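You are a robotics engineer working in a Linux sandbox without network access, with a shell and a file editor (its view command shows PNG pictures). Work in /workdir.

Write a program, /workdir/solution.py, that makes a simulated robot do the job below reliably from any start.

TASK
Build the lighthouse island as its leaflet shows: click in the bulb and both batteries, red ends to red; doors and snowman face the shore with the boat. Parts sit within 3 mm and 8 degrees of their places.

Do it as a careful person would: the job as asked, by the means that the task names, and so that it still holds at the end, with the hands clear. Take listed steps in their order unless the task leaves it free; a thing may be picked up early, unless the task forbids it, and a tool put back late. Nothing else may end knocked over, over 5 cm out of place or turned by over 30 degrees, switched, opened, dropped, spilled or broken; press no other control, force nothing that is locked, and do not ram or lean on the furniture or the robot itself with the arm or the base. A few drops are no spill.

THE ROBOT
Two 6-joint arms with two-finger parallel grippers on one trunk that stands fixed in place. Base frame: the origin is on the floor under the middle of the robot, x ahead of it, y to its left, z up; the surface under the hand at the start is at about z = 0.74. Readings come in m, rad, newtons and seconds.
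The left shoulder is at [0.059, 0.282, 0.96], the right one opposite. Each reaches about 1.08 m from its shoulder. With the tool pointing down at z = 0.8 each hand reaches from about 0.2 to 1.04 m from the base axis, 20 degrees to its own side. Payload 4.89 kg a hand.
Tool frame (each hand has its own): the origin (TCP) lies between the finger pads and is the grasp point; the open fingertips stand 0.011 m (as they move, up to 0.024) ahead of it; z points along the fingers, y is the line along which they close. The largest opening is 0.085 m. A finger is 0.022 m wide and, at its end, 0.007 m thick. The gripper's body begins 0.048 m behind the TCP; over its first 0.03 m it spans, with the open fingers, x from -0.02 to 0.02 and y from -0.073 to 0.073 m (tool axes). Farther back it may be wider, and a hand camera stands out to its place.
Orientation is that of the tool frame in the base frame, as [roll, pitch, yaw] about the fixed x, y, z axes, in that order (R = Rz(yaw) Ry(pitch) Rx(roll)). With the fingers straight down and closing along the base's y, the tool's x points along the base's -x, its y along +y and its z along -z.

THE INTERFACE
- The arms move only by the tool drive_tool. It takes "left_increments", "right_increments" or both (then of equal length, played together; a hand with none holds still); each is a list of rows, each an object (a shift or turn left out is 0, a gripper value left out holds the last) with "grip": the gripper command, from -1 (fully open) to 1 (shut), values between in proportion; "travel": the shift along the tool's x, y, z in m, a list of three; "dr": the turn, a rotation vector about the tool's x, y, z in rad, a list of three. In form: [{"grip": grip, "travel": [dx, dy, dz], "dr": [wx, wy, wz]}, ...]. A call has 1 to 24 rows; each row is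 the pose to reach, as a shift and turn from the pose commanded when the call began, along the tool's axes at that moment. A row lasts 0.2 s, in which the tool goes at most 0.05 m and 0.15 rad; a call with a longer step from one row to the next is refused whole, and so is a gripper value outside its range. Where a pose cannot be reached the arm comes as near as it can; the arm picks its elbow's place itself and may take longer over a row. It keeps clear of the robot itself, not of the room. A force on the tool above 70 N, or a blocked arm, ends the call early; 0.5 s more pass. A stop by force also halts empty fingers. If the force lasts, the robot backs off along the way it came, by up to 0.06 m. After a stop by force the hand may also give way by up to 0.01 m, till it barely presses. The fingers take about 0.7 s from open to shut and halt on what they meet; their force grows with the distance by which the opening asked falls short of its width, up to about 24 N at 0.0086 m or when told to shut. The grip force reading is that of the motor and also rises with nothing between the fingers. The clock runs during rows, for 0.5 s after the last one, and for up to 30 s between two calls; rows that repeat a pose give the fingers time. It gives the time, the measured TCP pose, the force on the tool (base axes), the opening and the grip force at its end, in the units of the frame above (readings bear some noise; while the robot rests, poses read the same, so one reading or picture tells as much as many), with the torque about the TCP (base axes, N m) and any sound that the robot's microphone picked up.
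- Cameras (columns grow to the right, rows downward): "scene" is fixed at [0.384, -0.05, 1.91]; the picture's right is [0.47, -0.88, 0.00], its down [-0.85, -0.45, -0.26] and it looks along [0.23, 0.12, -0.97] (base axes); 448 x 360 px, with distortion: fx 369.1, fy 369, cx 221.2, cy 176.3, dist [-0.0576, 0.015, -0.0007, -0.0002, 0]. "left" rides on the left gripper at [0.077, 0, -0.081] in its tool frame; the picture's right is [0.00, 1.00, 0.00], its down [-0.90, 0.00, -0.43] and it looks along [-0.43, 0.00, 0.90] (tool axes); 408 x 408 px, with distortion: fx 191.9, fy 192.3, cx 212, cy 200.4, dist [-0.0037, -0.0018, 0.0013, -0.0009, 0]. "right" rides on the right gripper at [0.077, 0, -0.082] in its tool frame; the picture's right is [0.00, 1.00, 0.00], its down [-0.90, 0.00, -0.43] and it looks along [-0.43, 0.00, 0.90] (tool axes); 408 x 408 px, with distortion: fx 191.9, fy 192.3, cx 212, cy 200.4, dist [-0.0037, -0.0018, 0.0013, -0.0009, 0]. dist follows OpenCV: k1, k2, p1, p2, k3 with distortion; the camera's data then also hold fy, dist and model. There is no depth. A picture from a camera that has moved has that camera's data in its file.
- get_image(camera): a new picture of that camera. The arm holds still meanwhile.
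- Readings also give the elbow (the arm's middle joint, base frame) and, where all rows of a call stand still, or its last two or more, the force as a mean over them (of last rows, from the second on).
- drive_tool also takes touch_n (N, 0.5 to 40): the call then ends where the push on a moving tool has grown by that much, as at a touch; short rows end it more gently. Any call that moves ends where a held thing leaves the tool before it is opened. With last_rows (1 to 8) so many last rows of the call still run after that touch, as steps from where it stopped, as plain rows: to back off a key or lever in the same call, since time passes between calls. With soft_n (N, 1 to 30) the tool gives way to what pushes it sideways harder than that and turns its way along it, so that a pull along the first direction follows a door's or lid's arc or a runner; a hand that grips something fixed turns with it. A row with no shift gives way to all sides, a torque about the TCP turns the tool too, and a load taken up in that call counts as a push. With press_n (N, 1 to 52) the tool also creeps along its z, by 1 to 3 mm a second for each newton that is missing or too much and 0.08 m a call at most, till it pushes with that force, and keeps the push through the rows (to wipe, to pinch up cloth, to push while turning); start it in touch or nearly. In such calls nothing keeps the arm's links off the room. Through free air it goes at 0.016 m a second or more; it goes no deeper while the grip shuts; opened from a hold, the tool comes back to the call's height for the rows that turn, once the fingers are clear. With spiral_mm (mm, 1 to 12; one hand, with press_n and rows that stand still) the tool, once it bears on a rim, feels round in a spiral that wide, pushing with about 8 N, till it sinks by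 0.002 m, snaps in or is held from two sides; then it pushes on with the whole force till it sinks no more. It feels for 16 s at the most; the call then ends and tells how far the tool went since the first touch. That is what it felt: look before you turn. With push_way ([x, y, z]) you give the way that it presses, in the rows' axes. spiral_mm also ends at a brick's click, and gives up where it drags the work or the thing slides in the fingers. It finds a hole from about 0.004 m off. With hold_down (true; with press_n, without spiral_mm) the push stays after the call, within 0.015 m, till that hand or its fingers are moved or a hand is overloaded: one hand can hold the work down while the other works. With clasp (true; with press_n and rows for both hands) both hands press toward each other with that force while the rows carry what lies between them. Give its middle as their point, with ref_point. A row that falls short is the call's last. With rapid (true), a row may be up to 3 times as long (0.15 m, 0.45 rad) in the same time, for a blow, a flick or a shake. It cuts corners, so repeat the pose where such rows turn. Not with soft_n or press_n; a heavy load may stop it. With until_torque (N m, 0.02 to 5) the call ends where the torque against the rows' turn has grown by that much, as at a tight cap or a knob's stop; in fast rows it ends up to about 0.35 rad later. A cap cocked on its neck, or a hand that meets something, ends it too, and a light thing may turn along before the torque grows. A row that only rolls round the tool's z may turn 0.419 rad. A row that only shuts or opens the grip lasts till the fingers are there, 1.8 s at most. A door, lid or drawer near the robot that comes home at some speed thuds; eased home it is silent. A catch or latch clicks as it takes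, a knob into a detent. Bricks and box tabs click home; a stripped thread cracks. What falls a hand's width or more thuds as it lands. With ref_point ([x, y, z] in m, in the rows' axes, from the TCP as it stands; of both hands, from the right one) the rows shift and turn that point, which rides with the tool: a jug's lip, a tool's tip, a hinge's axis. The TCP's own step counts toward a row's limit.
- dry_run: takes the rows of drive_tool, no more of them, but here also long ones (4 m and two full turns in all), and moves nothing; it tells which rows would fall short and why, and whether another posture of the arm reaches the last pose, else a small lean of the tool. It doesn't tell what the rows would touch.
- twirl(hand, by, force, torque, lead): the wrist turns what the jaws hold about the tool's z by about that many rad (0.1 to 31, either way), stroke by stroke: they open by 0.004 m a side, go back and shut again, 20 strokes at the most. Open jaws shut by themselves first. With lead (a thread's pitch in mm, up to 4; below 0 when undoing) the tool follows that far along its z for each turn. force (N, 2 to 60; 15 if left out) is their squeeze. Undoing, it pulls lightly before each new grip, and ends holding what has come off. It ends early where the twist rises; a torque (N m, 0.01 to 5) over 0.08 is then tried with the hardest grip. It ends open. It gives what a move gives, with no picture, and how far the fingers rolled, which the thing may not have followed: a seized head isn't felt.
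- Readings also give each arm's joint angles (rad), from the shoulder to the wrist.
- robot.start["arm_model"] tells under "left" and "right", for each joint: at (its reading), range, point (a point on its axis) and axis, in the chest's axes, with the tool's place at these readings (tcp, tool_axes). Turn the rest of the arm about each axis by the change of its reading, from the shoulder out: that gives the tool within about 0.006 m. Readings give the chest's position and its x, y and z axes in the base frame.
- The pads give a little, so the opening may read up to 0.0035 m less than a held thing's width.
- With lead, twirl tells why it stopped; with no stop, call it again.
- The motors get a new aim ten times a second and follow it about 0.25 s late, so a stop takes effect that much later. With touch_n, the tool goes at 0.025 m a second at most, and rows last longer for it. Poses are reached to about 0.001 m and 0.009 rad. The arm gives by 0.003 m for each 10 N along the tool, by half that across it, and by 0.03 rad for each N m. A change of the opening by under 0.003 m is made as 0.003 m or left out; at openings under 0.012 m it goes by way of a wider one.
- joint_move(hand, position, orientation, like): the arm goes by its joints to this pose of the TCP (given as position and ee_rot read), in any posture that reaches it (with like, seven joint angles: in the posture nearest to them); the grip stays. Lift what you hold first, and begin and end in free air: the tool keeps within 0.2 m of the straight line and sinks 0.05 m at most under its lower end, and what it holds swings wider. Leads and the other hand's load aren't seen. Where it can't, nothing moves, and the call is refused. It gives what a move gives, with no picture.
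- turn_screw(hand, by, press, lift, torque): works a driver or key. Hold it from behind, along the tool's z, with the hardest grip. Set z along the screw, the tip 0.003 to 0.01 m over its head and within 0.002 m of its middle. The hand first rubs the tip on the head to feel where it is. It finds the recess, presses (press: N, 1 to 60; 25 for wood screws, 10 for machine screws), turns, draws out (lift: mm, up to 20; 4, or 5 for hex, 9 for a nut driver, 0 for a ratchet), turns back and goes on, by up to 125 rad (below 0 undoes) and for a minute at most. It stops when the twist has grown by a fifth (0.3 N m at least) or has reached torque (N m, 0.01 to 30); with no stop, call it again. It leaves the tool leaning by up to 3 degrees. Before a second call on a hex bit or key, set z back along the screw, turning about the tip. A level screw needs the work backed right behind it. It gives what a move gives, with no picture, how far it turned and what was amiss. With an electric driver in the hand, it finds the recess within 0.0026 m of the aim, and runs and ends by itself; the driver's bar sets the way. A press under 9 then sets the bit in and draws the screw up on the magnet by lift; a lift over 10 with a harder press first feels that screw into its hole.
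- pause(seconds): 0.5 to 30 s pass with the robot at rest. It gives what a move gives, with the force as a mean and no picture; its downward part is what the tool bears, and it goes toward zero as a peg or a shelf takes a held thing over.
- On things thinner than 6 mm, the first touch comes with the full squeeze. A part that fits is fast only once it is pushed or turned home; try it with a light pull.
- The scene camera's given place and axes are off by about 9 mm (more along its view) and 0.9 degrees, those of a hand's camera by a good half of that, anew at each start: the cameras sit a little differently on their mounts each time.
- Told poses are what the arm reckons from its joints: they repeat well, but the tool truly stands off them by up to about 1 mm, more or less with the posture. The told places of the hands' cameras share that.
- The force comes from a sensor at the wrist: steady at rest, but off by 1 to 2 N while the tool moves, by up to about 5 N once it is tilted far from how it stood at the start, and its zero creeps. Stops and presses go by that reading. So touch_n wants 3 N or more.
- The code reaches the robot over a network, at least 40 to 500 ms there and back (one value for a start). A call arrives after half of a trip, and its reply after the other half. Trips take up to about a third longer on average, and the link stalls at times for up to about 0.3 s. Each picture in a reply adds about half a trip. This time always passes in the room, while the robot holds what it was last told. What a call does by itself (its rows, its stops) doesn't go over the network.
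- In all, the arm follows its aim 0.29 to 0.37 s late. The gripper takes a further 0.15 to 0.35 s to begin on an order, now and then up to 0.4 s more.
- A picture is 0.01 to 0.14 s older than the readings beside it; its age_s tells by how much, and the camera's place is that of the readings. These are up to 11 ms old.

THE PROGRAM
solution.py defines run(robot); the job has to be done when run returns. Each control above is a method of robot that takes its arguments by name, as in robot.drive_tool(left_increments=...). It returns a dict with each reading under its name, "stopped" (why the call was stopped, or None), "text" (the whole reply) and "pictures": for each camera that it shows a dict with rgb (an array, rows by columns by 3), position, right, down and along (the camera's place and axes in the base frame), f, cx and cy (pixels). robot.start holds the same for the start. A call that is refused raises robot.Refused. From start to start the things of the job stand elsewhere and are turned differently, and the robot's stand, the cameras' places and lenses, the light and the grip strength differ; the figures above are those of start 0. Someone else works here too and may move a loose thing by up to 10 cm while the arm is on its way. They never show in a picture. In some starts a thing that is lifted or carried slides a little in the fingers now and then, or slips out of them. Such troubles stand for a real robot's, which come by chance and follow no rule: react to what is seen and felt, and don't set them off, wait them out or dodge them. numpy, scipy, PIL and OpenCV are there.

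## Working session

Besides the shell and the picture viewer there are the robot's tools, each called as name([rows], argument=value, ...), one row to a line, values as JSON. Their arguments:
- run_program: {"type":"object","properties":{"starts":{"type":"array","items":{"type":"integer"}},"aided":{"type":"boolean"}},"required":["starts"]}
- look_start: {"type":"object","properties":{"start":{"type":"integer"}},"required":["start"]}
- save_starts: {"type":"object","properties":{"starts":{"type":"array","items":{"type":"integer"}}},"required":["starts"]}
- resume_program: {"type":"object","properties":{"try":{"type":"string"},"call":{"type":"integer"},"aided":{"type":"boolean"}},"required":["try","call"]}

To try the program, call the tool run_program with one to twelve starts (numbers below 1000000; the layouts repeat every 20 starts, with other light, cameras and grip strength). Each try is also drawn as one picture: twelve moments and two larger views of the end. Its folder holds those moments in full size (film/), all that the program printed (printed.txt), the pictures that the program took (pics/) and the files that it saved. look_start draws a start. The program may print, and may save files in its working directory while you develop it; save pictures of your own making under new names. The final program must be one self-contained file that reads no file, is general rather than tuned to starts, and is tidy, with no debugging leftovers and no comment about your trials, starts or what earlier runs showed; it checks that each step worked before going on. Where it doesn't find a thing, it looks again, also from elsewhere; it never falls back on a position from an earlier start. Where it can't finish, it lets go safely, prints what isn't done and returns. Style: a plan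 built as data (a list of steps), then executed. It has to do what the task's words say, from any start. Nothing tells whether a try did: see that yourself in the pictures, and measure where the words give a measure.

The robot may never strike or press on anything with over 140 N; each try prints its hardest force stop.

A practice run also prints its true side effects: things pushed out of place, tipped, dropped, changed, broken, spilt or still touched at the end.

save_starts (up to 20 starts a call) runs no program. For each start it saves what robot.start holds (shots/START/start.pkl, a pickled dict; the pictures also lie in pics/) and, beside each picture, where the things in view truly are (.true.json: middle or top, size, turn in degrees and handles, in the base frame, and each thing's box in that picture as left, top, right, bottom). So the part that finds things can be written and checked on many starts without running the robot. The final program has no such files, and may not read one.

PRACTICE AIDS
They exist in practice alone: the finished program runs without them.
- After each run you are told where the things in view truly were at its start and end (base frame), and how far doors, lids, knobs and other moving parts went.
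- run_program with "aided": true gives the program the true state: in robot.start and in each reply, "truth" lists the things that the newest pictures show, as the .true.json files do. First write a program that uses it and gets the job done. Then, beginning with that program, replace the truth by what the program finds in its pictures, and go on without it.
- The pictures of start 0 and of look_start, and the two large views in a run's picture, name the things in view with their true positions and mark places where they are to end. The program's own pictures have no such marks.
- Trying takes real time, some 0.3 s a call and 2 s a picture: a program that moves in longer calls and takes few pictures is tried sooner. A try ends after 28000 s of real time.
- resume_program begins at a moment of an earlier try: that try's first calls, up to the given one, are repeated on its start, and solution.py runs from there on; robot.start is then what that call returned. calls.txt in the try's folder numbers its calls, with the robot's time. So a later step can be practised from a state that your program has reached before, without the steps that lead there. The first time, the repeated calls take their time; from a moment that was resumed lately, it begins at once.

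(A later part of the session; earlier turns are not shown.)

```bash
cd /workdir && ls && wc -l src/*.py && cat build.sh && cat solution.py && cat devlog.py && cat runs/011_start0/trace.txt
```

```text
P_base.pkl
__pycache__
build.sh
core.py
dev.py
devlog.py
full.py
geo.py
lib.py
m2.py
m3.py
m4.py
m_base.py
m_parts.py
meas.py
mont.py
pics
rect.py
runs
shots
solution.py
src
start0
t1.py
t10.py
t11.py
t2.py
t3.py
t4.py
t5.py
t6.py
t7.py
t8.py
t9.py
tr.py
v
  184 src/a_geom.py
  203 src/b_parts.py
  189 src/c_view.py
  196 src/d_find.py
  198 src/e_arm.py
  106 src/f_bench.py
  280 src/g_job.py
 1356 total
#!/bin/bash
# concatenates src/*.py into full.py (the self-contained program)
cd /workdir; python - <<'P'
import glob
t='\n\n'.join(open(f).read().strip('\n')+'\n' for f in sorted(glob.glob('src/*.py')))
open('full.py','w').write(t)
P
import sys; sys.path.insert(0,'/workdir')
from full import *
from devlog import *
def run(robot):
    robot=Logged(robot); states={}
    try:
        b=Builder(robot); b.survey()
        trace('loose',[(t.kind.name,round(float(t.score),2)) for t in b.bench.loose])
        for step in PLAN:
            states[step.name]=(len(robot.log)-1,dump(b)); trace('==',step.name,len(robot.log)-1)
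            b.fit(step)
        for h in b.hands: b.park(h)
    except Exception as e:
        print(step.name,repr(e)); trace(traceback.format_exc())
    finally: robot.save(states=states)
# development only: records every reply of the robot, and the builder's state at each step
import pickle,time,io,traceback,sys
import full
class Logged:
    def __init__(s,robot):
        s.r=robot; s.start=robot.start; s.Refused=robot.Refused; s.log=[('start',{},robot.start)]; s.t0=time.time()
    def __getattr__(s,name):
        f=getattr(s.r,name)
        def call(**kw):
            try: r=f(**kw)
            except s.Refused as e: s.log.append((name,kw,{'refused':str(e)})); raise
            s.log.append((name,kw,r))
            if name=='get_image': full.TRACE.append('    [pic %d %s]'%(len(s.log)-1,kw['camera']))
            return r
        return call
    def save(s,**extra):
        pickle.dump(dict(log=s.log,wall=(s.t0,time.time()),**extra),open('log.pkl','wb'))
        open('trace.txt','w').write('\n'.join(full.TRACE)+'\n')
def registry():
    R={}
    for n,k in vars(full).items():
        if isinstance(k,full.Kind):
            R['K'+n]=k; R['M'+n]=k.mesh
            for i,r in enumerate(k.rests): R['R%s%d'%(n,i)]=r
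    for s in full.PLAN: R['S'+s.name]=s
    return R
def dump(b):
    R={id(v):k for k,v in registry().items()}; R[id(b.hands[0].robot)]='robot'; f=io.BytesIO()
    class P(pickle.Pickler):
        def persistent_id(s,o): return R.get(id(o))
    P(f).dump(b); return f.getvalue()
def undump(data,robot):
    R=registry(); R['robot']=robot
    class U(pickle.Unpickler):
        def persistent_load(s,k): return R[k]
    return U(io.BytesIO(data)).load()
    [pic 3 left]
    [pic 5 left]
    [pic 7 left]
    [pic 9 left]
    [pic 11 left]
    [pic 13 left]
    [pic 15 left]
mount left [-5.72 -1.72 -0.64  2.61  5.46  3.79] [0.8  0.82 0.71 0.78]
    [pic 17 left]
    [pic 19 left]
    [pic 21 left]
    [pic 23 left]
    [pic 25 left]
    [pic 27 left]
    [pic 30 right]
    [pic 32 right]
    [pic 34 right]
    [pic 36 right]
mount right [ 3.09  5.4  -4.34  5.6   8.34 -0.4 ] [0.8  0.82 0.69 0.78]
    [pic 38 right]
    [pic 40 right]
    [pic 42 right]
    [pic 44 right]
    [pic 46 right]
    [pic 48 right]
loose [('dome', 0.87), ('roof', 0.85), ('pane', 0.84), ('medium ring', 0.82), ('narrowest ring', 0.79), ('widest ring', 0.74), ('palm crown', 0.74), ('palm crown', 0.73), ('narrow ring', 0.71), ('bulb', 0.7), ('battery', 0.7), ('wide ring', 0.68), ('palm trunk', 0.67), ('cottage', 0.65), ('snowman', 0.65), ('battery', 0.64), ('palm trunk', 0.64), ('gallery', 0.54), ('boat', 0.53)]
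== back battery 48
route right 6.19 76.17 -0. 0.
    [pic 50 right]
refind battery 0.58 [-0.38  0.76] -0.22
gripped battery 14. [-0.59 -0.01  0.61] [-0.2 -0.4  0.2]
    [pic 54 right]
load [-1.11  0.09  0.42] [-0.01  0.84 -0.01] 0.55 0.87
island [0.22 0.45] 0.04 0.76
set back battery [ 0.04 -0.15  5.56] [-1.5 -0.8  2.5] None 0.84
    [pic 59 right]
touch [0.29 0.38 3.53] [-0.8 -0.4 -0.1] row 3 (right hand): the force on the tool changed by as much as was asked; the commanded pose now lies on the row's line, as far along as the tool got
press [ 0.39  0.18 -1.17] [-2.5 -1.8  7.5]  z of: [3.142, -2.793]
chest position: [-0.0003, -0.0, 0.96]
chest axes: [[1.0, 0.0, 0.0002], [0.0, 1.0, 0.0001], [-0.0002, -0.0001, 1.0]]
heard: snap
press [ 0.39  0.28 -1.47] [-5.7 -5.6 21.5] t the tool's z of: [3.142, -2.793]
chest position: [-0.0006, -0.0, 0.96]
chest axes: [[1.0, 0.0, 0.0005], [0.0, 1.0, 0.0002], [-0.0005, -0.0002, 1.0]]
press [ 0.49  0.38 -1.67] [-6.6 -5.5 28.6] he tool's z of: [3.142, -2.793]
chest position: [-0.0005, -0.0001, 0.96]
chest axes: [[1.0, 0.0, 0.0008], [0.0, 1.0, 0.0003], [-0.0008, -0.0003, 1.0]]
    [pic 67 right]
check back battery [-0.83 -0.29 -0.9 ] 0.82
== front battery 67
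route left 7.12 -115.41 -0. 0.
    [pic 70 left]
refind battery 0.53 [ 0.32 -1.45] -1.17
gripped battery 13.7 [ 1.35  0.82 -0.19] [-0.5 -0.3  0.5]
    [pic 75 left]
load [-0.72  0.26  0.42] [-0.01  0.69 -0.02] 0.63 0.85
island [-0.8   0.02] 0.23 0.79
set front battery [0.24 0.21 5.35] [2.1 1.1 1.5] None 0.69
    [pic 80 left]
touch [0.51 0.01 3.93] [-0.3 -0.2 -0.3]  row 3 (left hand): the force on the tool changed by as much as was asked; the commanded pose now lies on the row's line, as far along as the tool got
press [ 0.81 -0.39 -1.27] [-0.8 -1.6  8.9]  of: [4.014, -1.92]
chest position: [-0.0002, -0.0001, 0.96]
chest axes: [[1.0, 0.0, 0.0002], [0.0, 1.0, 0.0001], [-0.0002, -0.0001, 1.0]]
heard: snap
press [ 0.81 -0.49 -1.57] [-3.6 -0.5 19.7] the tool's z of: [4.014, -1.92]
chest position: [-0.0004, -0.0001, 0.96]
chest axes: [[1.0, 0.0, 0.0005], [0.0, 1.0, 0.0001], [-0.0005, -0.0001, 1.0]]
press [ 1.01 -0.59 -1.77] [-6.1  0.7 28.9] e tool's z of: [4.014, -1.92]
chest position: [-0.0008, -0.0001, 0.9599]
chest axes: [[1.0, 0.0, 0.0008], [0.0, 1.0, 0.0001], [-0.0008, -0.0001, 1.0]]
    [pic 88 left]
check front battery [-0.82 -0.47 -0.04] 0.86
== cottage 88
    [pic 91 right]
refind cottage 0.68 [1.42 0.54] 0.08
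front cottage 0. None -0.95
    [pic 93 right]
refind cottage 0.71 [ 0.   -0.25] 0.29
front cottage 1.27 0. 0.89
route right 3.76 161.72 -0. 0.
    [pic 96 right]
refind cottage 0.73 [-0.64  0.02] -0.12
gripped cottage 60.1 [-0.02 -0.23 -0.01] [-0.2 -0.1 -0.1]
    [pic 100 right]
load [ 0.1   0.14 -0.6 ] [-0.03  0.14  0.01] 0.79 0.91
island [ 1.18 -0.15] -0.23 0.74
set cottage [-0.17  0.4   2.28] [-0.8 -0.2  1. ] stopped in row 2 (right hand): the force on the tool changed by as much as was asked; the commanded pose now lies on the row's line, as far along as the tool got 0.14
    [pic 105 right]
check cottage [ 0.13 -0.1   0.07] 0.71
== roof 105
route right 0.42 -7.02 -0. 0.
    [pic 107 right]
refind roof 0.82 [ 0.52 -0.08] 0.09
gripped roof 15.8 [-0.04  0.07  0.54] [-0.4 -0.4  0.2]
    [pic 111 right]
load [-0.31  0.19  0.25] [ 0.05  0.77 -0.32] 0.85 0.9
island [ 0.04 -0.25] 0. 0.72
under [-0.74 -0.  ] 0.54
set roof [0.21 0.24 3.5 ] [0.1 0.1 0.8] stopped in row 2 (right hand): the force on the tool changed by as much as was asked; the commanded pose now lies on the row's line, as far along as the tool got 0.77
Traceback (most recent call last):
  File "solution.py", line 11, in run
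    b.fit(step)
    ~~~~~^^^^^^
  File "/workdir/full.py", line 1363, in fit
    self.set_in(step, route)
    ~~~~~~~~~~~^^^^^^^^^^^^^
  File "/workdir/full.py", line 1312, in set_in
    raise Trouble(f"the {step.name} does not go in")
full.Trouble: the roof does not go in
```

```bash
cd /workdir && cat src/a_geom.py src/b_parts.py
```

```text
"""Builds the lighthouse island in the order of its leaflet.

The hand cameras are calibrated on the island, the parts are found by matching
their shapes, and each is fetched, measured in the hand, set in by touch and
checked in a picture. Shapes are given in millimetres, poses in metres.
"""
from collections import namedtuple
from dataclasses import dataclass, replace
from functools import cached_property, lru_cache
from itertools import product

import cv2
import numpy as np
from scipy.optimize import least_squares
from scipy.spatial.transform import Rotation

MM = 1e-3
DEG = np.pi / 180
UP = np.array([0.0, 0.0, 1.0])
TABLE = 0.74
TRACE = []  # dev
def trace(*a): TRACE.append(' '.join(np.array2string(np.asarray(x, float), precision=2, suppress_small=True) if isinstance(x, (np.ndarray, float, np.floating)) else str(x) for x in a))  # dev


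# ---------------------------------------------------------------- poses

def unit(v):
    v = np.asarray(v, float)
    return v / np.maximum(np.linalg.norm(v, axis=-1, keepdims=True), 1e-12)


def wrap(angle):
    return (angle + np.pi) % (2 * np.pi) - np.pi


def frame(place=(0, 0, 0), axes=None, yaw=0.0):
    pose = np.eye(4)
    pose[:3, 3] = place
    c, s = np.cos(yaw), np.sin(yaw)
    pose[:3, :3] = [[c, -s, 0], [s, c, 0], [0, 0, 1]] if axes is None else axes
    return pose


def twist(x):
    """The pose for a shift and a rotation vector."""
    return frame(x[:3], cv2.Rodrigues(np.array(x[3:6], float))[0])


def untwist(pose):
    return np.r_[pose[:3, 3], Rotation.from_matrix(pose[:3, :3]).as_rotvec()]


def inverse(pose):
    return frame(-pose[:3, :3].T @ pose[:3, 3], pose[:3, :3].T)


def apply(pose, points):
    return np.asarray(points, float) @ pose[:3, :3].T + pose[:3, 3]


def shifted(pose, by):
    return frame(pose[:3, 3] + by, pose[:3, :3])


def yaw_of(pose):
    return np.arctan2(-pose[0, 1], pose[1, 1])


def angle_between(a, b):
    return np.arccos(np.clip(unit(a) @ unit(b), -1, 1))


def gap(a, b):
    return np.linalg.norm(a[:3, 3] - b[:3, 3])


# ---------------------------------------------------------------- shapes

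def skin(loops, colours):
    """A surface over anticlockwise loops of points, with a colour for each band."""
    n = len(loops[0])
    i = np.arange(n)
    j = (i + 1) % n
    if isinstance(colours, str):
        colours = [colours] * (len(loops) - 1)
    faces = [np.r_[np.c_[i, j, j + n], np.c_[i, j + n, i + n]] + k * n for k in range(len(loops) - 1)]
    return np.concatenate(loops), np.concatenate(faces), np.repeat(colours, 2 * n)


def loft(outlines, colours):
    return skin([np.c_[xy, np.full(len(xy), z)] for xy, z in outlines], colours)


def lathe(profile, colours, n=32, at=(0, 0)):
    a = np.arange(n) * 2 * np.pi / n
    circle = np.c_[np.cos(a), np.sin(a)] * (1 + (np.pi / n) ** 2 / 3)
    return loft([(at + r * circle, z) for r, z in profile], colours)


def disc(r, z0, z1, colour, at=(0, 0), n=16):
    return lathe([(0, z0), (r, z0), (r, z1), (0, z1)], colour, n, at)


def prism(outline, z0, z1, colour):
    xy = np.array(outline, float)
    a, b = xy[1] - xy[0], xy[2] - xy[1]
    xy = xy if a[0] * b[1] > a[1] * b[0] else xy[::-1]
    middle = np.tile(xy.mean(0), (len(xy), 1))
    return loft([(middle, z0), (xy, z0), (xy, z1), (middle, z1)], colour)


def rectangle(x0, x1, y0, y1):
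    return np.array([(x0, y0), (x1, y0), (x1, y1), (x0, y1)], float)


def box(x0, x1, y0, y1, z0, z1, colour):
    return prism(rectangle(x0, x1, y0, y1), z0, z1, colour)


def moved(piece, pose):
    return (apply(pose, piece[0]),) + piece[1:]


Z_TO_X = frame(axes=[[0, 0, 1], [1, 0, 0], [0, 1, 0]])


class Mesh:
    """Coloured triangles. A clear thing shows by its hoops instead: radius, height, bright (1) or dark (-1)."""

    def __init__(self, pieces, hoops=()):
        around = np.arange(36) * 10 * DEG
        self.hoops = np.array([(r * MM * np.cos(a), r * MM * np.sin(a), z * MM, shade)
                               for r, z, shade in hoops for a in around]).reshape(-1, 4)
        self.points = np.concatenate([p[0] for p in pieces]) * MM
        starts = np.cumsum([0] + [len(p[0]) for p in pieces])
        owner = np.repeat(np.arange(len(pieces)), np.diff(starts))
        _, first, same = np.unique(np.c_[np.round(self.points * 1e6) + 0.0, owner], axis=0,
                                   return_index=True, return_inverse=True)
        faces = first[same.ravel()][np.concatenate([p[1] + s for p, s in zip(pieces, starts)])]
        a, b, c = self.points[faces.T]
        normals = np.cross(b - a, c - a)
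        real = np.linalg.norm(normals, axis=1) > 1e-12
        self.faces, self.normals = faces[real], unit(normals[real])
        self.colours = np.concatenate([p[2] for p in pieces])[real]
        self.layer = owner[self.faces[:, 0]]
        sides = {}
        for k, face in enumerate(self.faces.tolist()):
            for ends in zip(face, face[1:] + face[:1]):
                sides.setdefault((min(ends), max(ends)), []).append(k)
        self.edges = np.array(list(sides))
        self.sides = np.array([(s[0], s[-1]) for s in sides.values()])
        p, q = self.sides.T
        self.sharp = ((self.normals[p] * self.normals[q]).sum(1) < 0.8) | (self.colours[p] != self.colours[q])
        self.sharp |= p == q
        self.middle = (self.points.min(0) + self.points.max(0)) / 2

    @cached_property
    def cloud(self):
        """Points along all edges, thinned to one in 5 mm."""
        a, b = self.points[self.edges.T]
        points = np.concatenate([self.points] + [a + share * (b - a) for share in np.linspace(0, 1, 16)[1:-1]])
        return points[np.unique(np.floor(points / (5 * MM)), axis=0, return_index=True)[1]]

    def facing(self, eye):
        return ((eye - self.points[self.faces[:, 0]]) * self.normals).sum(1) > 0

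    def cast(self, eye, rays):
        """How far each unit ray from the eye goes till it meets a face, and which."""
        front = np.flatnonzero(self.facing(eye))
        if not len(front):
            return np.full(len(rays), np.inf), np.zeros(len(rays), int)
        a, b, c = self.points[self.faces[front].T] - eye
        ab, bc, ca = (rays @ np.cross(p, q).T for p, q in ((a, b), (b, c), (c, a)))
        volume = (np.cross(a, b) * c).sum(1)
        depth = np.where((ab <= 0) & (bc <= 0) & (ca <= 0), volume / np.minimum(ab + bc + ca, -1e-15), np.inf)
        return depth.min(1), front[depth.argmin(1)]

    def hides(self, pose, eye, points):
        if len(self.hoops):
            return np.zeros(len(points), bool)
        ways = (points - eye) @ pose[:3, :3]
        return self.cast(apply(inverse(pose), eye), unit(ways))[0] < np.linalg.norm(ways, axis=1) - 0.6 * MM


# ---------------------------------------------------------------- the kit

def octagon(x, y, cut):
    half = np.array([(x - cut, -y), (x, cut - y), (x, y - cut), (x - cut, y)])
    return np.r_[half, -half]


def island_mesh():
    pieces = [prism(octagon(131.8, 68, 27.2), 18, 22, "sand"), disc(23.4, 22, 30, "white", (-85, 18), 32),
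              box(-13.2, 57.2, 2, 54, 22, 31, "dark")]
    for y in (13.5, 42.5):
        pieces += [box(48.1, 51, y - 4.7, y + 4.7, 31, 41.6, "red"),
                   box(-7, -4.1, y - 4.7, y + 4.7, 31, 41.6, "white")]
        pieces += [box(13.2, 30.8, y + s * 7.7, y + s * 10.4, 31, 37.8, "dark") for s in (1, -1)]
    pieces += [disc(3.95, 22, 31.7, "sand", at) for at in ((106, 36), (100, -38), (-80, -46))]
    pieces += [box(x - 3.8, x + 3.8, -46 + s * 10.8, -46 + s * 14.2, 22, 29.5, "brown")
               for x in (4, -16) for s in (1, -1)]
    return Mesh(pieces + [box(-32.7, -29.2, -50.6, -41.4, 22, 29.5, "brown")])


def leaflet_mesh():
    return Mesh([loft([(rectangle(x, x + 3, -214, 214), 5 + 1.555 * x) for x in np.linspace(0, 172, 30)], "white")])


def ring_mesh(r, colour):
    return Mesh([lathe([(0, 0), (r, 0), (r - 2.3, 26), (r - 7.7, 26), (r - 7.7, 31.8), (r - 8.9, 33), (0, 33)],
                       colour)])


def battery_mesh():
    body = lathe([(0, -24.7), (6.8, -24.7), (6.8, 10.9), (6.8, 24.5), (0, 24.5)], ["blue", "blue", "red", "red"], 20)
    return Mesh([moved(body, Z_TO_X)])


def cottage_mesh():
    outer, inner = rectangle(-39, 39, -30, 30), rectangle(-36, 36, -27, 27)
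    return Mesh([loft([(inner, 0), (outer, 0), (outer, 37.6), (inner, 37.6), (inner, 0)], "mint")])


def roof_mesh():
    return Mesh([box(-35.3, 35.3, -26.4, 26.4, 0, 7.5, "white"),
                 moved(prism([(-34.2, 7.5), (34.2, 7.5), (0, 26.5)], -43, 43, "red"), Z_TO_X),
                 box(-7.9, 7.9, -7.9, 7.9, 22, 43.3, "white")])


def gallery_mesh():
    return Mesh([lathe([(0, 0), (18, 0), (26.9, 8), (26.9, 12), (20.6, 12), (20.6, 16.6), (17.4, 16.6), (17.4, 12),
                        (0, 12)], "dark"),
                 lathe([(0, 12), (3.4, 12), (3.4, 18.8), (2.4, 19.8), (0, 19.8)], "yellow", 12),
                 lathe([(25.1, 19.7), (26.5, 19.7), (26.5, 21.1), (25.1, 21.1), (25.1, 19.7)], "dark")])


def bulb_mesh():
    return Mesh([lathe([(0, 0), (6.4, 0), (6.4, 11.2), (5.7, 11.21), (7.2, 15.2), (6.1, 21.1), (2, 25.2), (0, 25.2)],
                       ["green"] * 3 + ["yellow"] * 4, 20)])


def pane_mesh():
    return Mesh([lathe([(14.3, 0), (17, 0), (17, 36), (14.3, 36), (14.3, 0)], "glass")],
                [(16.1, 0.4, 1), (16, 7, -1), (16, 27.2, -1), (15.6, 36.1, 1)])


def dome_mesh():
    return Mesh([lathe([(0, 0), (13.3, 0), (13.3, 6.7), (19.9, 6.7), (19.9, 9.7), (14.2, 16), (5.9, 20.5),
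                        (5.9, 29.2), (3, 34), (0, 34)], "red")])


def trunk_mesh():
    return Mesh([lathe([(0, 0), (12, 0), (6.7, 14), (6.1, 63.8), (4, 63.8), (4, 71.6), (3, 72.6), (0, 72.6)],
                       "brown", 20)])


def crown_mesh():
    stations = ((7.5, 2.6, 12.2), (11.9, 5.1, 14.9), (21.2, 5.4, 11.3), (28.7, 0.5, 1.3))
    leaf = skin([np.array([(r, -w, z - 0.6), (r, w, z - 0.6), (r, w, z), (r, -w, z)]) for r, w, z in stations],
                "green")
    stem = lathe([(0, 0), (8.1, 0), (8.1, 10.6), (6.7, 11.6), (6.6, 25.6), (2.8, 28.8), (0, 28.8)], "green", 16)
    return Mesh([moved(leaf, frame(yaw=k * 2 * np.pi / 7)) for k in range(7)] + [stem])


def snowman_mesh():
    return Mesh([lathe([(0, 0), (12, 0), (14, 6.7), (12.1, 14.8), (6.9, 18.9), (9.7, 23.3), (9.5, 27.1), (8.6, 30.4),
                        (5.7, 34.1), (6.8, 36.7), (6.8, 41.1), (6.9, 43.7), (5.9, 43.7), (1.2, 51.5), (1.8, 53),
                        (0, 54.6)], ["sand"] * 10 + ["white", "white", "red", "white", "white"], 20)])


def boat_mesh():
    def deck(k):
        return np.array([(k - 30, k - 11.9), (9.1 - 0.3 * k, k - 13.9), (31.3 - 2 * k, 0),
                         (9.1 - 0.3 * k, 13.9 - k), (k - 30, 11.9 - k)])
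    keel = np.array([(-26.3, -8.7), (8.3, -8.7), (20.5, 0), (8.3, 8.7), (-26.3, 8.7)])
    hull = loft([(0 * keel, 0), (keel, 0), (deck(0.5), 13.9), (deck(0), 15.4), (deck(1.4), 15.4), (0 * keel, 15.4)],
                ["navy", "navy", "white", "white", "navy"])
    return Mesh([hull, box(-3.8, 7.9, -4.9, 4.9, 15.4, 21.5, "green"), box(-21, -7.1, -6.6, 6.6, 15.4, 25.3, "red")])


@dataclass(frozen=True)
class Grip:
    """Fingers across `width` with their ends at `tips`, no corner of them under `floor`."""
    width: float
    tips: tuple
    floor: float
    yaws: tuple = tuple(range(0, 360, 15))
    final: bool = True


@dataclass(frozen=True, eq=False)
class Rest:
    """A way to lie on the table: the part's pose over its spot, and the grips there."""
    grips: tuple
    pose: np.ndarray = None
    turns: int = 0


@dataclass(frozen=True)
class Front:
    """Marks on a part's -y side (radius, height, bearing, angle to the plain wall beside) and their contrast."""
    marks: tuple
    tone: int
    contrast: float


@dataclass(frozen=True, eq=False)
class Kind:
    """A sort of part. Its shape is the same after 1 / `symmetry` of a turn, or any turn for 0."""
    name: str
    mesh: Mesh
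    colour: str
    symmetry: int
    rests: tuple
    front: Front = None


def standing(name, mesh, colour, symmetry, *grips, front=None):
    return Kind(name, mesh, colour, symmetry, (Rest(grips, np.eye(4), symmetry),), front)


def ring(name, r, colour, front=None):
    return standing(name, ring_mesh(r, colour), colour, 0, Grip(2 * r - 1.8, (0, 0, 8), 3), front=front)


ENDWISE, CROSSWISE = (0, 180), (90, 270)
ISLAND = standing("island", island_mesh(), "sand", 1)
SURF = Mesh([prism(octagon(140, 75, 28), 0, 18, "blue")])
LEAFLET = standing("leaflet", leaflet_mesh(), "white", 1)
BATTERY = Kind("battery", battery_mesh(), "red", 1,
               (Rest((Grip(13.7, (0, 0, 3.5), 1.5, ENDWISE),), frame((0, 0, 6.85 * MM)), 1),))
COTTAGE = standing("cottage", cottage_mesh(), "mint", 2, Grip(60, (0, 0, 20), 10, ENDWISE),
                   front=Front(((30.3, 8, 0, 24), (30.3, 14, 0, 24), (30.3, 25, 0, 24)), 1, 0.7))
ROOF = standing("roof", roof_mesh(), "red", 2, Grip(15.8, (0, 0, 26), 23.5, ENDWISE),
                Grip(15.8, (0, 0, 28.5), 24, CROSSWISE))
WIDEST = ring("widest ring", 29, "red", Front(tuple((29.3, z, a, 22) for z in (8, 14) for a in (-6, 0, 6)), 1, -0.6))
WIDE = ring("wide ring", 26.8, "white")
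MEDIUM = ring("medium ring", 24.6, "red")
NARROW = ring("narrow ring", 22.4, "white")
NARROWEST = ring("narrowest ring", 20.2, "red")
GALLERY = standing("gallery", gallery_mesh(), "dark", 0, Grip(53.6, (0, 0, 4), 2))
BULB = Kind("bulb", bulb_mesh(), "yellow", 0,
            (Rest((Grip(14, (8, 0, 2), 1.5, ENDWISE),), frame((-12.6 * MM, 0, 7 * MM)) @ Z_TO_X, 1),))
PANE = standing("pane", pane_mesh(), "glass", 0, Grip(33, (0, 0, 15), 12))
DOME = standing("dome", dome_mesh(), "red", 0, Grip(11.5, (0, 0, 21.5), 18.5))
TRUNK = standing("palm trunk", trunk_mesh(), "brown", 0, Grip(13, (0, 0, 42), 30))
CROWN = standing("palm crown", crown_mesh(), "green", 7, Grip(14, (0, 0, 17), 16))
SNOWMAN = standing("snowman", snowman_mesh(), "sand", 0, Grip(18.4, (0, 0, 21), 17.5),
                   front=Front(((13.2, 11.5, 0, 15), (9.9, 25.3, 0, 20), (6.9, 38.3, 22, 26), (6.9, 38.3, -22, 26)),
                               0, -0.3))
BOAT = standing("boat", boat_mesh(), "red", 1, Grip(25.6, (-4, 0, 9.5), 8.5, ENDWISE),
                Grip(59, (0, 0, 8), 3, CROSSWISE, final=False))


# ---------------------------------------------------------------- the hand

LENS = twist([0.077, 0, -0.0812, 0, -0.4446, 0]) @ frame(yaw=90 * DEG)
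OPEN = 0.0853


def tip_length(opening):
    """How far the fingertips stand ahead of the TCP; they swing on links."""
    return np.sqrt(0.0575 ** 2 - (opening / 2 - 0.0057) ** 2) - 0.033


@lru_cache(maxsize=None)
def gripper_mesh(opening_mm):
    """The gripper as it hides things from its camera, with a small margin."""
    h, t = opening_mm / 2, tip_length(opening_mm * MM) / MM
    links = ((11.5, [(h - 0.6, t + 0.5), (h - 0.6, t - 38), (h + 8.5, t - 38), (h + 8.5, t + 0.5)]),
             (8, [(h + 7, t - 2), (h + 7, t - 38), (h + 16, t - 38), (h + 14.5, t - 12)]),
             (14, [(h + 1, t - 37), (h + 1, t - 50), (h + 26, t - 58), (h + 32, t - 47), (h + 15, t - 35)]),
             (19.5, [(h + 1, t - 43), (5, -75), (21, -84), (h + 15, t - 46)]),
             (12, [(h + 17, t - 52), (53, -82), (70, -78), (h + 33, t - 49)]))
    fingers = [moved(prism(np.array(outline) * (s, 1), -half, half, "dark"), Z_TO_X)
               for half, outline in links for s in (1, -1)]
    return Mesh(fingers + [box(-16, 16, -22, 22, -75, -48, "dark"), box(-30, 30, -45, 45, -75, -62, "dark")])




@lru_cache(maxsize=None)
def hand_cloud(opening_mm):
    """Points all over the gripper, its camera and its stem, in the tool frame."""
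    rest = Mesh([disc(39, -200, -66, "dark", n=10), box(60, 102, -16, 16, -116, -72, "dark"),
                 box(35, 85, -10, 10, -135, -95, "dark")])
    return np.r_[gripper_mesh(opening_mm).cloud, rest.cloud]
```

```bash
cd /workdir && cat src/c_view.py src/d_find.py
```

```text
# ---------------------------------------------------------------- pictures

# Brightness, red to green and blue to green, as logarithms relative to the table's: middles and spreads.
COLOURS = {
    "table": ((-0.1, 0.0, 0.0), (0.4, 0.035, 0.03)),
    "glass": ((0.1, 0.0, -0.02), (0.3, 0.04, 0.03)),
    "white": ((0.2, 0.15, -0.09), (0.3, 0.045, 0.035)),
    "dark": ((-0.8, 0.14, -0.07), (0.35, 0.05, 0.04)),
    "sand": ((-0.15, 0.26, -0.33), (0.3, 0.05, 0.06)),
    "brown": ((-0.6, 0.39, -0.37), (0.3, 0.07, 0.09)),
    "red": ((-0.5, 0.85, -0.08), (0.45, 0.25, 0.08)),
    "green": ((-0.65, -0.35, -0.33), (0.4, 0.13, 0.1)),
    "yellow": ((-0.25, 0.33, -0.78), (0.3, 0.07, 0.2)),
    "mint": ((-0.1, -0.11, -0.08), (0.4, 0.045, 0.03)),
    "navy": ((-0.8, 0.05, 0.05), (0.3, 0.08, 0.06)),
    "blue": ((-0.75, -0.22, 0.08), (0.3, 0.08, 0.04)),
}
CHANNEL = {name: k for k, name in enumerate(COLOURS)}
Outline = namedtuple("Outline", "points pixels normals weight telling shade")


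class View:
    """One picture of a hand camera, with the camera's true place."""

    def __init__(self, picture, mount, opening, tint=None):
        self.rgb = picture["rgb"].astype(np.float32)
        self.size = np.array(self.rgb.shape[1::-1])
        self.focal = np.array([picture["f"], picture.get("fy", picture["f"])])
        self.centre = np.array([picture["cx"], picture["cy"]])
        self.distortion = np.array(picture.get("dist", np.zeros(5)), float)
        axes = np.array([picture["right"], picture["down"], picture["along"]]).T
        self.told = frame(picture["position"], Rotation.from_matrix(axes).as_matrix())
        self.tool = self.told @ inverse(LENS)
        self.opening = opening
        self.mount(mount)
        self.tint = self.table_tint() if tint is None else tint

    def mount(self, offset):
        self.pose = self.told @ offset
        self.eye = self.pose[:3, 3]
        gripper = gripper_mesh(round(self.opening / MM))
        covered = np.zeros(self.rgb.shape[:2], np.uint8)
        for face in self.pixels(apply(self.tool, gripper.points))[gripper.faces]:
            cv2.fillConvexPoly(covered, np.round(face).astype(np.int32), 1)
        self.free = cv2.dilate(covered, np.ones((5, 5))) == 0
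        self.free[[0, 1, 2, -3, -2, -1]] = self.free[:, [0, 1, 2, -3, -2, -1]] = False

    def table_tint(self):
        ground = np.mgrid[-0.2:0.2:0.005, -0.2:0.2:0.005, 0:1].reshape(3, -1).T + (*self.eye[:2], TABLE)
        logs = np.log(self.rgb[self.cells(self.pixels(ground[self.sees(ground)]))] + 8)
        return np.median(logs[logs[:, 2] - logs[:, 0] > 0.5 * np.percentile(logs[:, 2] - logs[:, 0], 90)], axis=0)

    @cached_property
    def tones(self):
        logs = np.log(cv2.GaussianBlur(self.rgb, (3, 3), 0.6) + 8) - self.tint
        return np.dstack([logs.mean(2), logs[..., 0] - logs[..., 1], logs[..., 2] - logs[..., 1]])

    @cached_property
    def shares(self):
        """For each pixel, how much it is of each colour."""
        like = np.dstack([np.exp(-0.5 * (((self.tones - middle) / spread) ** 2).sum(2))
                          for middle, spread in COLOURS.values()])
        return like / (like[..., CHANNEL["glass"] + 1:].sum(2) + like[..., :2].max(2) + 0.01)[..., None]

    @cached_property
    def ridges(self):
        """Thin bright (up to 1) and dark (down to -1) lines on things of the table's hue."""
        light = self.tones[..., 0].astype(np.float32)
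        plain = cv2.erode((np.abs(self.tones[..., 1:]).max(2) < 0.09).astype(np.uint8) * self.free, np.ones((3, 3)))
        return np.clip((light - cv2.GaussianBlur(light, (0, 0), 1.8)) / 0.025, -1, 1) * plain

    def pixels(self, points):
        q = (points - self.eye) @ self.pose[:3, :3]
        x, y = (np.clip(q[..., k] / np.maximum(q[..., 2], MM), -2.5, 2.5) for k in (0, 1))
        k1, k2, p1, p2, k3 = self.distortion
        r = x * x + y * y
        gain = 1 + r * (k1 + r * (k2 + r * k3))
        return np.stack([x * gain + 2 * p1 * x * y + p2 * (r + 2 * x * x),
                         y * gain + 2 * p2 * x * y + p1 * (r + 2 * y * y)], -1) * self.focal + self.centre

    def rays(self, pixels):
        flat = (np.asarray(pixels, float) - self.centre) / self.focal
        true = cv2.undistortPoints(flat.reshape(-1, 1, 2), np.eye(3), self.distortion)[:, 0]
        return unit(np.c_[true, np.ones(len(true))] @ self.pose[:3, :3].T)

    def on_level(self, pixels, z):
        rays = self.rays(pixels)
        return self.eye + rays * (z - self.eye[2]) / np.minimum(rays[:, 2:], -0.01)

    def cells(self, pixels):
        u, v = np.moveaxis(np.clip(np.round(pixels), 0, self.size - 1).astype(int), -1, 0)
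        return v, u

    def sample(self, pixels):
        pixels = pixels.astype(np.float32)
        return cv2.remap(self.rgb, pixels[..., 0], pixels[..., 1], cv2.INTER_CUBIC, borderMode=cv2.BORDER_REPLICATE)

    def sees(self, points, covers=()):
        seen = self.free[self.cells(self.pixels(points))]
        for mesh, pose in covers:
            seen[seen] = ~mesh.hides(pose, self.eye, points[seen])
        return seen

    def outline(self, mesh, pose, covers=(), spacing=2.5):
        """Points on what shows of the mesh's edges or hoops."""
        if len(mesh.hoops):
            points, shade = mesh.hoops[:, :3], mesh.hoops[:, 3]
            way = self.pixels(apply(pose, points + 0.01 * np.cross(UP, points))) - self.pixels(apply(pose, points))
            weight = telling = np.ones(len(points))
        else:
            first, second = mesh.facing(apply(inverse(pose), self.eye))[mesh.sides.T]
            shown = np.flatnonzero((first != second) | (mesh.sharp & first))
            start, end = self.pixels(apply(pose, mesh.points))[mesh.edges[shown].T]
            length = np.linalg.norm(end - start, axis=1)
            count = np.where(length < 0.5, 0, np.maximum(1, np.round(length / spacing))).astype(int)
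            edge = np.repeat(np.arange(len(shown)), count)
            share = ((np.arange(len(edge)) - (np.cumsum(count) - count)[edge] + 0.5) / count[edge])[:, None]
            a, b = mesh.points[mesh.edges[shown[edge]].T]
            points, way, shade = a + share * (b - a), (end - start)[edge], np.zeros(len(edge))
            weight = length[edge] / count[edge] / spacing
            telling = np.where((first != second)[shown[edge]], 1, 0.3)
        seen = self.sees(apply(pose, points), [(mesh, pose), *covers])
        return Outline(points[seen], self.pixels(apply(pose, points[seen])), unit(way)[seen, ::-1] * (1, -1),
                       weight[seen], telling[seen], shade[seen])

    def snap(self, outline, reach):
        """The offset to the likeliest edge or line along each normal, and its contrast."""
        steps = np.arange(-reach - 2, reach + 2.01, 0.5)
        line = outline.pixels[:, None] + steps[:, None] * outline.normals[:, None]
        along = (outline.normals[:, ::-1] * (1, -1))[:, None]
        profile = sum(self.sample(line + k * along) for k in (-1, 0, 1)) / 3
        slope = np.linalg.norm(profile[:, 4:-2] - profile[:, 2:-4], axis=2) / np.sqrt(3)
        ridge = (2 * profile[:, 3:-3] - profile[:, 6:] - profile[:, :-6]).mean(2)
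        signal = np.where(outline.shade[:, None], np.maximum(ridge * outline.shade[:, None], 0), slope)
        before, here, after, steps = signal[:, :-2], signal[:, 1:-1], signal[:, 2:], steps[4:-4]
        merit = np.where((here >= before) & (here > after), np.sqrt(here) * np.exp(-1.4 * (steps / reach) ** 2), 0)
        best = np.arange(len(line)), merit.argmax(1)
        bend = np.minimum(before[best] - 2 * here[best] + after[best], -1e-6)
        found = merit[best] > 0
        return found * (steps[best[1]] + 0.25 * (before[best] - after[best]) / bend), found * here[best]


def fit_edges(sights, spread, reaches):
    """Finds the numbers x, each about zero with its spread, that lay meshes on the edges in pictures.

    A sight is (view, mesh, covers, place), where place(x) gives the mesh's pose."""
    spread = np.asarray(spread, float)
    basis = np.diag(spread)[spread > 0]
    x = np.zeros(len(basis))
    for reach in reaches:
        misses, slopes, weights = [], [], []
        for view, mesh, covers, place in sights:
            outline = view.outline(mesh, place(x @ basis), covers)
            if len(outline.points):
                offset, contrast = view.snap(outline, reach)
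                nudged = np.array([apply(place(x @ basis + 0.01 * b), outline.points) for b in basis])
                slopes.append(((view.pixels(nudged) - outline.pixels) * outline.normals).sum(2).T / 0.01)
                misses.append(offset)
                weights.append(outline.weight * np.clip((contrast - 2.5) / 8, 0, 1))
        if not misses:
            break
        miss, slope, weight = np.concatenate(misses), np.concatenate(slopes), np.concatenate(weights)
        step = np.zeros(len(x))
        for scale in (1, 0.5, 0.3, 0.3, 0.3):
            trust = weight / (1 + ((slope @ step - miss) / (scale * reach)) ** 2) ** 2
            step = np.linalg.solve(slope.T @ (slope * trust[:, None]) + np.eye(len(x)), slope.T @ (trust * miss) - x)
        x += step
    return x @ basis


def refine(mesh, pose, views, spread, covers=(), reaches=(4, 3, 2, 1.5), pivot=None):
    """The pose fitted to the pictures; it shifts and turns along the pivot's axes."""
    pivot = frame(pose[:3, 3]) if pivot is None else pivot
    rest = inverse(pivot) @ pose

    def place(x):
        return pivot @ twist(x) @ rest

    return place(fit_edges([(view, mesh, covers, place) for view in views], spread, reaches))


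def support(view, mesh, pose, covers=()):
    """How well the mesh's silhouette lies on edges of the picture, from 0 to 1."""
    outline = view.outline(mesh, pose, covers)
    if not len(outline.points):
        return 0.0
    offset, contrast = view.snap(outline, 2.5)
    weight = outline.weight * outline.telling
    return (weight * np.exp(-(offset / 0.9) ** 2) * np.clip((contrast - 1.5) / 4, 0, 1)).sum() / (weight.sum() + 2)
# ---------------------------------------------------------------- finding things

@dataclass(eq=False)
class Thing:
    """Something seen lying at a spot, which is a level frame on the surface under it."""
    kind: Kind
    rest: Rest
    spot: np.ndarray
    score: float
    faced: bool = False

    def spans(self, places):
        """Which places lie within its bounds, seen from above."""
        points = apply(self.rest.pose, self.kind.mesh.points)[:, :2]
        local = apply(inverse(self.spot), places)[:, :2]
        return ((local > points.min(0) - 2 * MM) & (local < points.max(0) + 2 * MM)).all(1)

    def overlaps(self, other):
        return self.spans(other.spot[None, :3, 3])[0] or other.spans(self.spot[None, :3, 3])[0]

    @property
    def pose(self):
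        return self.spot @ self.rest.pose

    @property
    def body(self):
        return self.kind.mesh, self.pose


class Stencil:
    """A grid of points on and round a mesh as a view has it, with the colours due there."""

    def __init__(self, view, kind, pose, n=14):
        mesh = kind.mesh
        corners = view.pixels(apply(pose, mesh.points))
        low, high = corners.min(0), corners.max(0)
        pitch = np.sqrt((high - low + 1).prod()) / n
        across, down = (np.arange(a - 2.5 * pitch, b + 2.5 * pitch, pitch) for a, b in zip(low, high))
        rays = view.rays(np.dstack(np.meshgrid(across, down)).reshape(-1, 2))
        depth, face = mesh.cast(apply(inverse(pose), view.eye), rays @ pose[:3, :3])
        hit = np.isfinite(depth)
        near = cv2.dilate(hit.reshape(len(down), -1).astype(np.uint8), np.ones((5, 5))).ravel() > 0
        depth[~hit] = np.linalg.norm(apply(pose, mesh.middle) - view.eye)
        self.view, self.inside = view, hit[near]
        self.points = (view.eye + rays * depth[:, None])[near]
        self.channels = np.array([CHANNEL[c] for c in np.where(hit, mesh.colours[face], kind.colour)[near]], int)

    def match(self, points):
        """About 1 where the points have the colours due and the surroundings have not."""
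        rows, columns = self.view.cells(self.view.pixels(points))
        share = self.view.shares[rows, columns, self.channels]
        worth = np.where(self.inside, (share - 0.2) / 0.8, -share) * self.view.free[rows, columns]
        return worth.sum(-1) / max(self.inside.sum(), 1)


@lru_cache(maxsize=16)
def seeds(view, colour, smallest=0.9):
    """The middles of the picture's patches of a colour, and their half widths, the widest first."""
    patch = (cv2.GaussianBlur(view.shares[..., CHANNEL[colour]], (3, 3), 0) > 0.4) & view.free
    depth = cv2.GaussianBlur(cv2.distanceTransform(patch.astype(np.uint8), cv2.DIST_L2, 5), (3, 3), 0)
    rows, columns = np.nonzero((depth >= cv2.dilate(depth, np.ones((7, 7)))) & (depth > smallest))
    found = []
    for k in np.argsort(-depth[rows, columns]):
        pixel, half = np.array([columns[k], rows[k]], float), depth[rows[k], columns[k]]
        if all(np.linalg.norm(pixel - other) > 2 * size + 3 for other, size in found):
            found.append((pixel, half))
    return found


def settle(views, kind, rest, spot, span, turn):
    """The spot shifted by up to `span` and turned by up to `turn` till the colours agree best."""
    stencils = [Stencil(view, kind, spot @ rest.pose) for view in views]
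    trials = np.array(list(product((0, -1, 1), (0, -1, 1), (0, -1, 1) if turn else (0,))))
    best, step = np.zeros(3), np.array([span, span, turn]) / 2
    for _ in range(5):
        moves = best + trials * step
        spots = np.array([frame(spot[:3, 3] + (x, y, 0), yaw=yaw_of(spot) + yaw) for x, y, yaw in moves])
        changes = spots @ inverse(spot)
        scores = sum(s.match(s.points @ changes[:, :3, :3].transpose(0, 2, 1) + changes[:, None, :3, 3])
                     for s in stencils) / len(stencils)
        best, step = moves[scores.argmax()], step * 0.55
    return scores.max(), spots[scores.argmax()]


def hoop_match(view, mesh, pose, shifts):
    points = apply(pose, mesh.hoops[:, :3]) + shifts[:, None]
    return (view.ridges[view.cells(view.pixels(points))] * mesh.hoops[:, 3]).mean(1)


def rate(view, kind, pose, covers=()):
    """How surely the picture shows the kind in this pose, from 0 to 1."""
    if len(kind.mesh.hoops):
        looks = 2.5 * hoop_match(view, kind.mesh, pose, np.zeros((1, 3)))[0]
    else:
        stencil = Stencil(view, kind, pose)
        looks = stencil.match(stencil.points)
    return np.sqrt(np.clip(looks, 0, 1)) * support(view, kind.mesh, pose, covers)


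def sharpen(view, kind, rest, spot, covers=(), reaches=(4, 3, 2, 1.5)):
    spread = (0.01, 0.01, 0, 0, 0, 0.3 * bool(rest.turns))
    pose = refine(kind.mesh, spot @ rest.pose, [view], spread, covers, reaches, spot)
    return Thing(kind, rest, pose @ inverse(rest.pose), rate(view, kind, pose, covers))


def search(views, kind, rest, place, span, yaws):
    """The best colour match for a kind near a place."""
    turn = (yaws[1] - yaws[0]) / 2 if len(yaws) > 1 else 0
    return max((settle(views, kind, rest, frame(place, yaw=yaw), span, turn) for yaw in yaws), key=lambda m: m[0])


def yaws_of(rest, step):
    return np.arange(0, 360 / rest.turns - 1, step) * DEG if rest.turns else np.zeros(1)


def guesses(view, kind, rest, level, wanted):
    """Spots at a level where the picture may show the kind; `wanted` picks among places."""
    points = apply(rest.pose, kind.mesh.points)
    if len(kind.mesh.hoops):
        busy = cv2.blur(np.abs(view.ridges), (15, 15))
        pixels = np.argwhere(busy > 0.1 + np.median(busy[view.free]))[::2, ::-1]
        places = view.on_level(np.r_[pixels, [view.centre]], level + points[:, 2].max() / 2)
        places[:, 2] = level
        places = places[wanted(places)]
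        for yaw in yaws_of(rest, 15) if len(places) else ():
            scores = hoop_match(view, kind.mesh, frame(yaw=yaw) @ rest.pose, places)
            if scores.max() > 0.15:
                yield frame(places[scores.argmax()], yaw=yaw)
        return
    height = 0.6 * points[kind.mesh.faces[kind.mesh.colours == kind.colour], 2].max()
    for pixel, _ in seeds(view, kind.colour):
        place = view.on_level([pixel], level + height) - height * UP
        if wanted(place)[0]:
            span = np.linalg.norm(points[:, :2], axis=1).max()
            score, spot = search([view], kind, rest, place[0], span, yaws_of(rest, 45 if rest.turns < 4 else 26))
            if score > 0.25:
                yield spot


def front_scores(view, kind, pose, turns, covers=()):
    """For each turn of the part about its axis: how clearly its front marks show, and how squarely they face the eye."""
    r, z, bearing, beside = np.array(kind.front.marks).T
    angles = turns[:, None, None] + (bearing + np.array([[0], [-1], [1]]) * beside) * DEG
    points = apply(pose, np.stack([r * np.sin(angles), -r * np.cos(angles), z + 0 * angles], -1) * MM)
    pixels = view.pixels(points).reshape(len(turns), -1, 2).astype(np.float32)
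    tone = cv2.remap(view.tones[..., kind.front.tone].astype(np.float32), pixels, None, cv2.INTER_LINEAR)
    tone = tone.reshape(angles.shape)
    clarity = np.clip((tone[:, :1] - tone[:, 1:]) / kind.front.contrast, -1, 1.5).min(1).mean(1)
    eye = apply(inverse(pose), view.eye)
    square = np.cos(turns - np.arctan2(eye[0], -eye[1])) * (angle_between(eye, UP) > 22 * DEG)
    return clarity, square * view.sees(points.reshape(-1, 3), covers).reshape(len(turns), -1).all(1)


def find_front(view, kind, pose, covers=()):
    """The turn that brings the part's front where the picture shows it, or None; and the turns ruled out."""
    turns = np.arange(360) * DEG
    clarity, square = front_scores(view, kind, pose, turns, covers)
    clarity = np.where((square > 0.55) & (np.arange(360) % (360 // kind.symmetry if kind.symmetry else 1) == 0), clarity, 0)
    best = turns[clarity.argmax()]
    weight = np.maximum(clarity - clarity.max() / 2, 0) * (abs(wrap(turns - best)) < 20 * DEG)
    turn = best + np.average(wrap(turns - best), weights=weight) if clarity.max() > 0.4 else None
    trace("front", kind.name, clarity.max(), turn and turn / DEG, square[clarity.argmax()])  # dev
    return turn, square > 0.7


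def find_large(views, kind, places, yaws):
    """The island or the leaflet in several pictures, searched round the given places: score and pose."""
    rest = kind.rests[0]
    _, spot = max((search(views, kind, rest, place, 0.14, yaws) for place in places), key=lambda m: m[0])
    return settle(views, kind, rest, spot, 0.02, 6 * DEG)


def calibrate(views, island):
    """How the camera that took these pictures of the island sits on its mount, and the island's pose."""
    def placer(view):
        return lambda x: view.pose @ inverse(view.told @ mount @ twist(x[:6])) @ island @ twist(x[6:])

    def misses(x):
        return np.r_[np.concatenate([(view.pixels(apply(placer(view)(x * spread), marks)) - pixels).ravel()
                                     for view, pixels in zip(views, seen)]), x]

    mount = inverse(views[0].told) @ views[0].pose
    spread = np.array([0.005] * 3 + [0.012] * 3 + [0.01, 0.01, 0, 0, 0, 0.05])
    marks = np.c_[octagon(0.13, 0.07, 0.03), np.full(8, 0.022)]
    seen = []
    for view in views:
        pose = settle([view], ISLAND, ISLAND.rests[0], island, 0.02, 5 * DEG)[1]
        pose = refine(ISLAND.mesh, pose, [view], (0.01, 0.01, 0.01, 0.02, 0.02, 0.05), reaches=(7, 5, 4, 3, 2))
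        seen.append(view.pixels(apply(pose, marks)))
    x = least_squares(misses, np.zeros(12), loss="soft_l1").x * spread
    for reaches in ((3, 2, 1.5, 1.5), ()):
        mount, island = mount @ twist(x[:6]), island @ twist(x[6:])
        for view in views:
            view.mount(mount)
        x = fit_edges([(view, ISLAND.mesh, (), placer(view)) for view in views], spread, reaches)
    return mount, island
```

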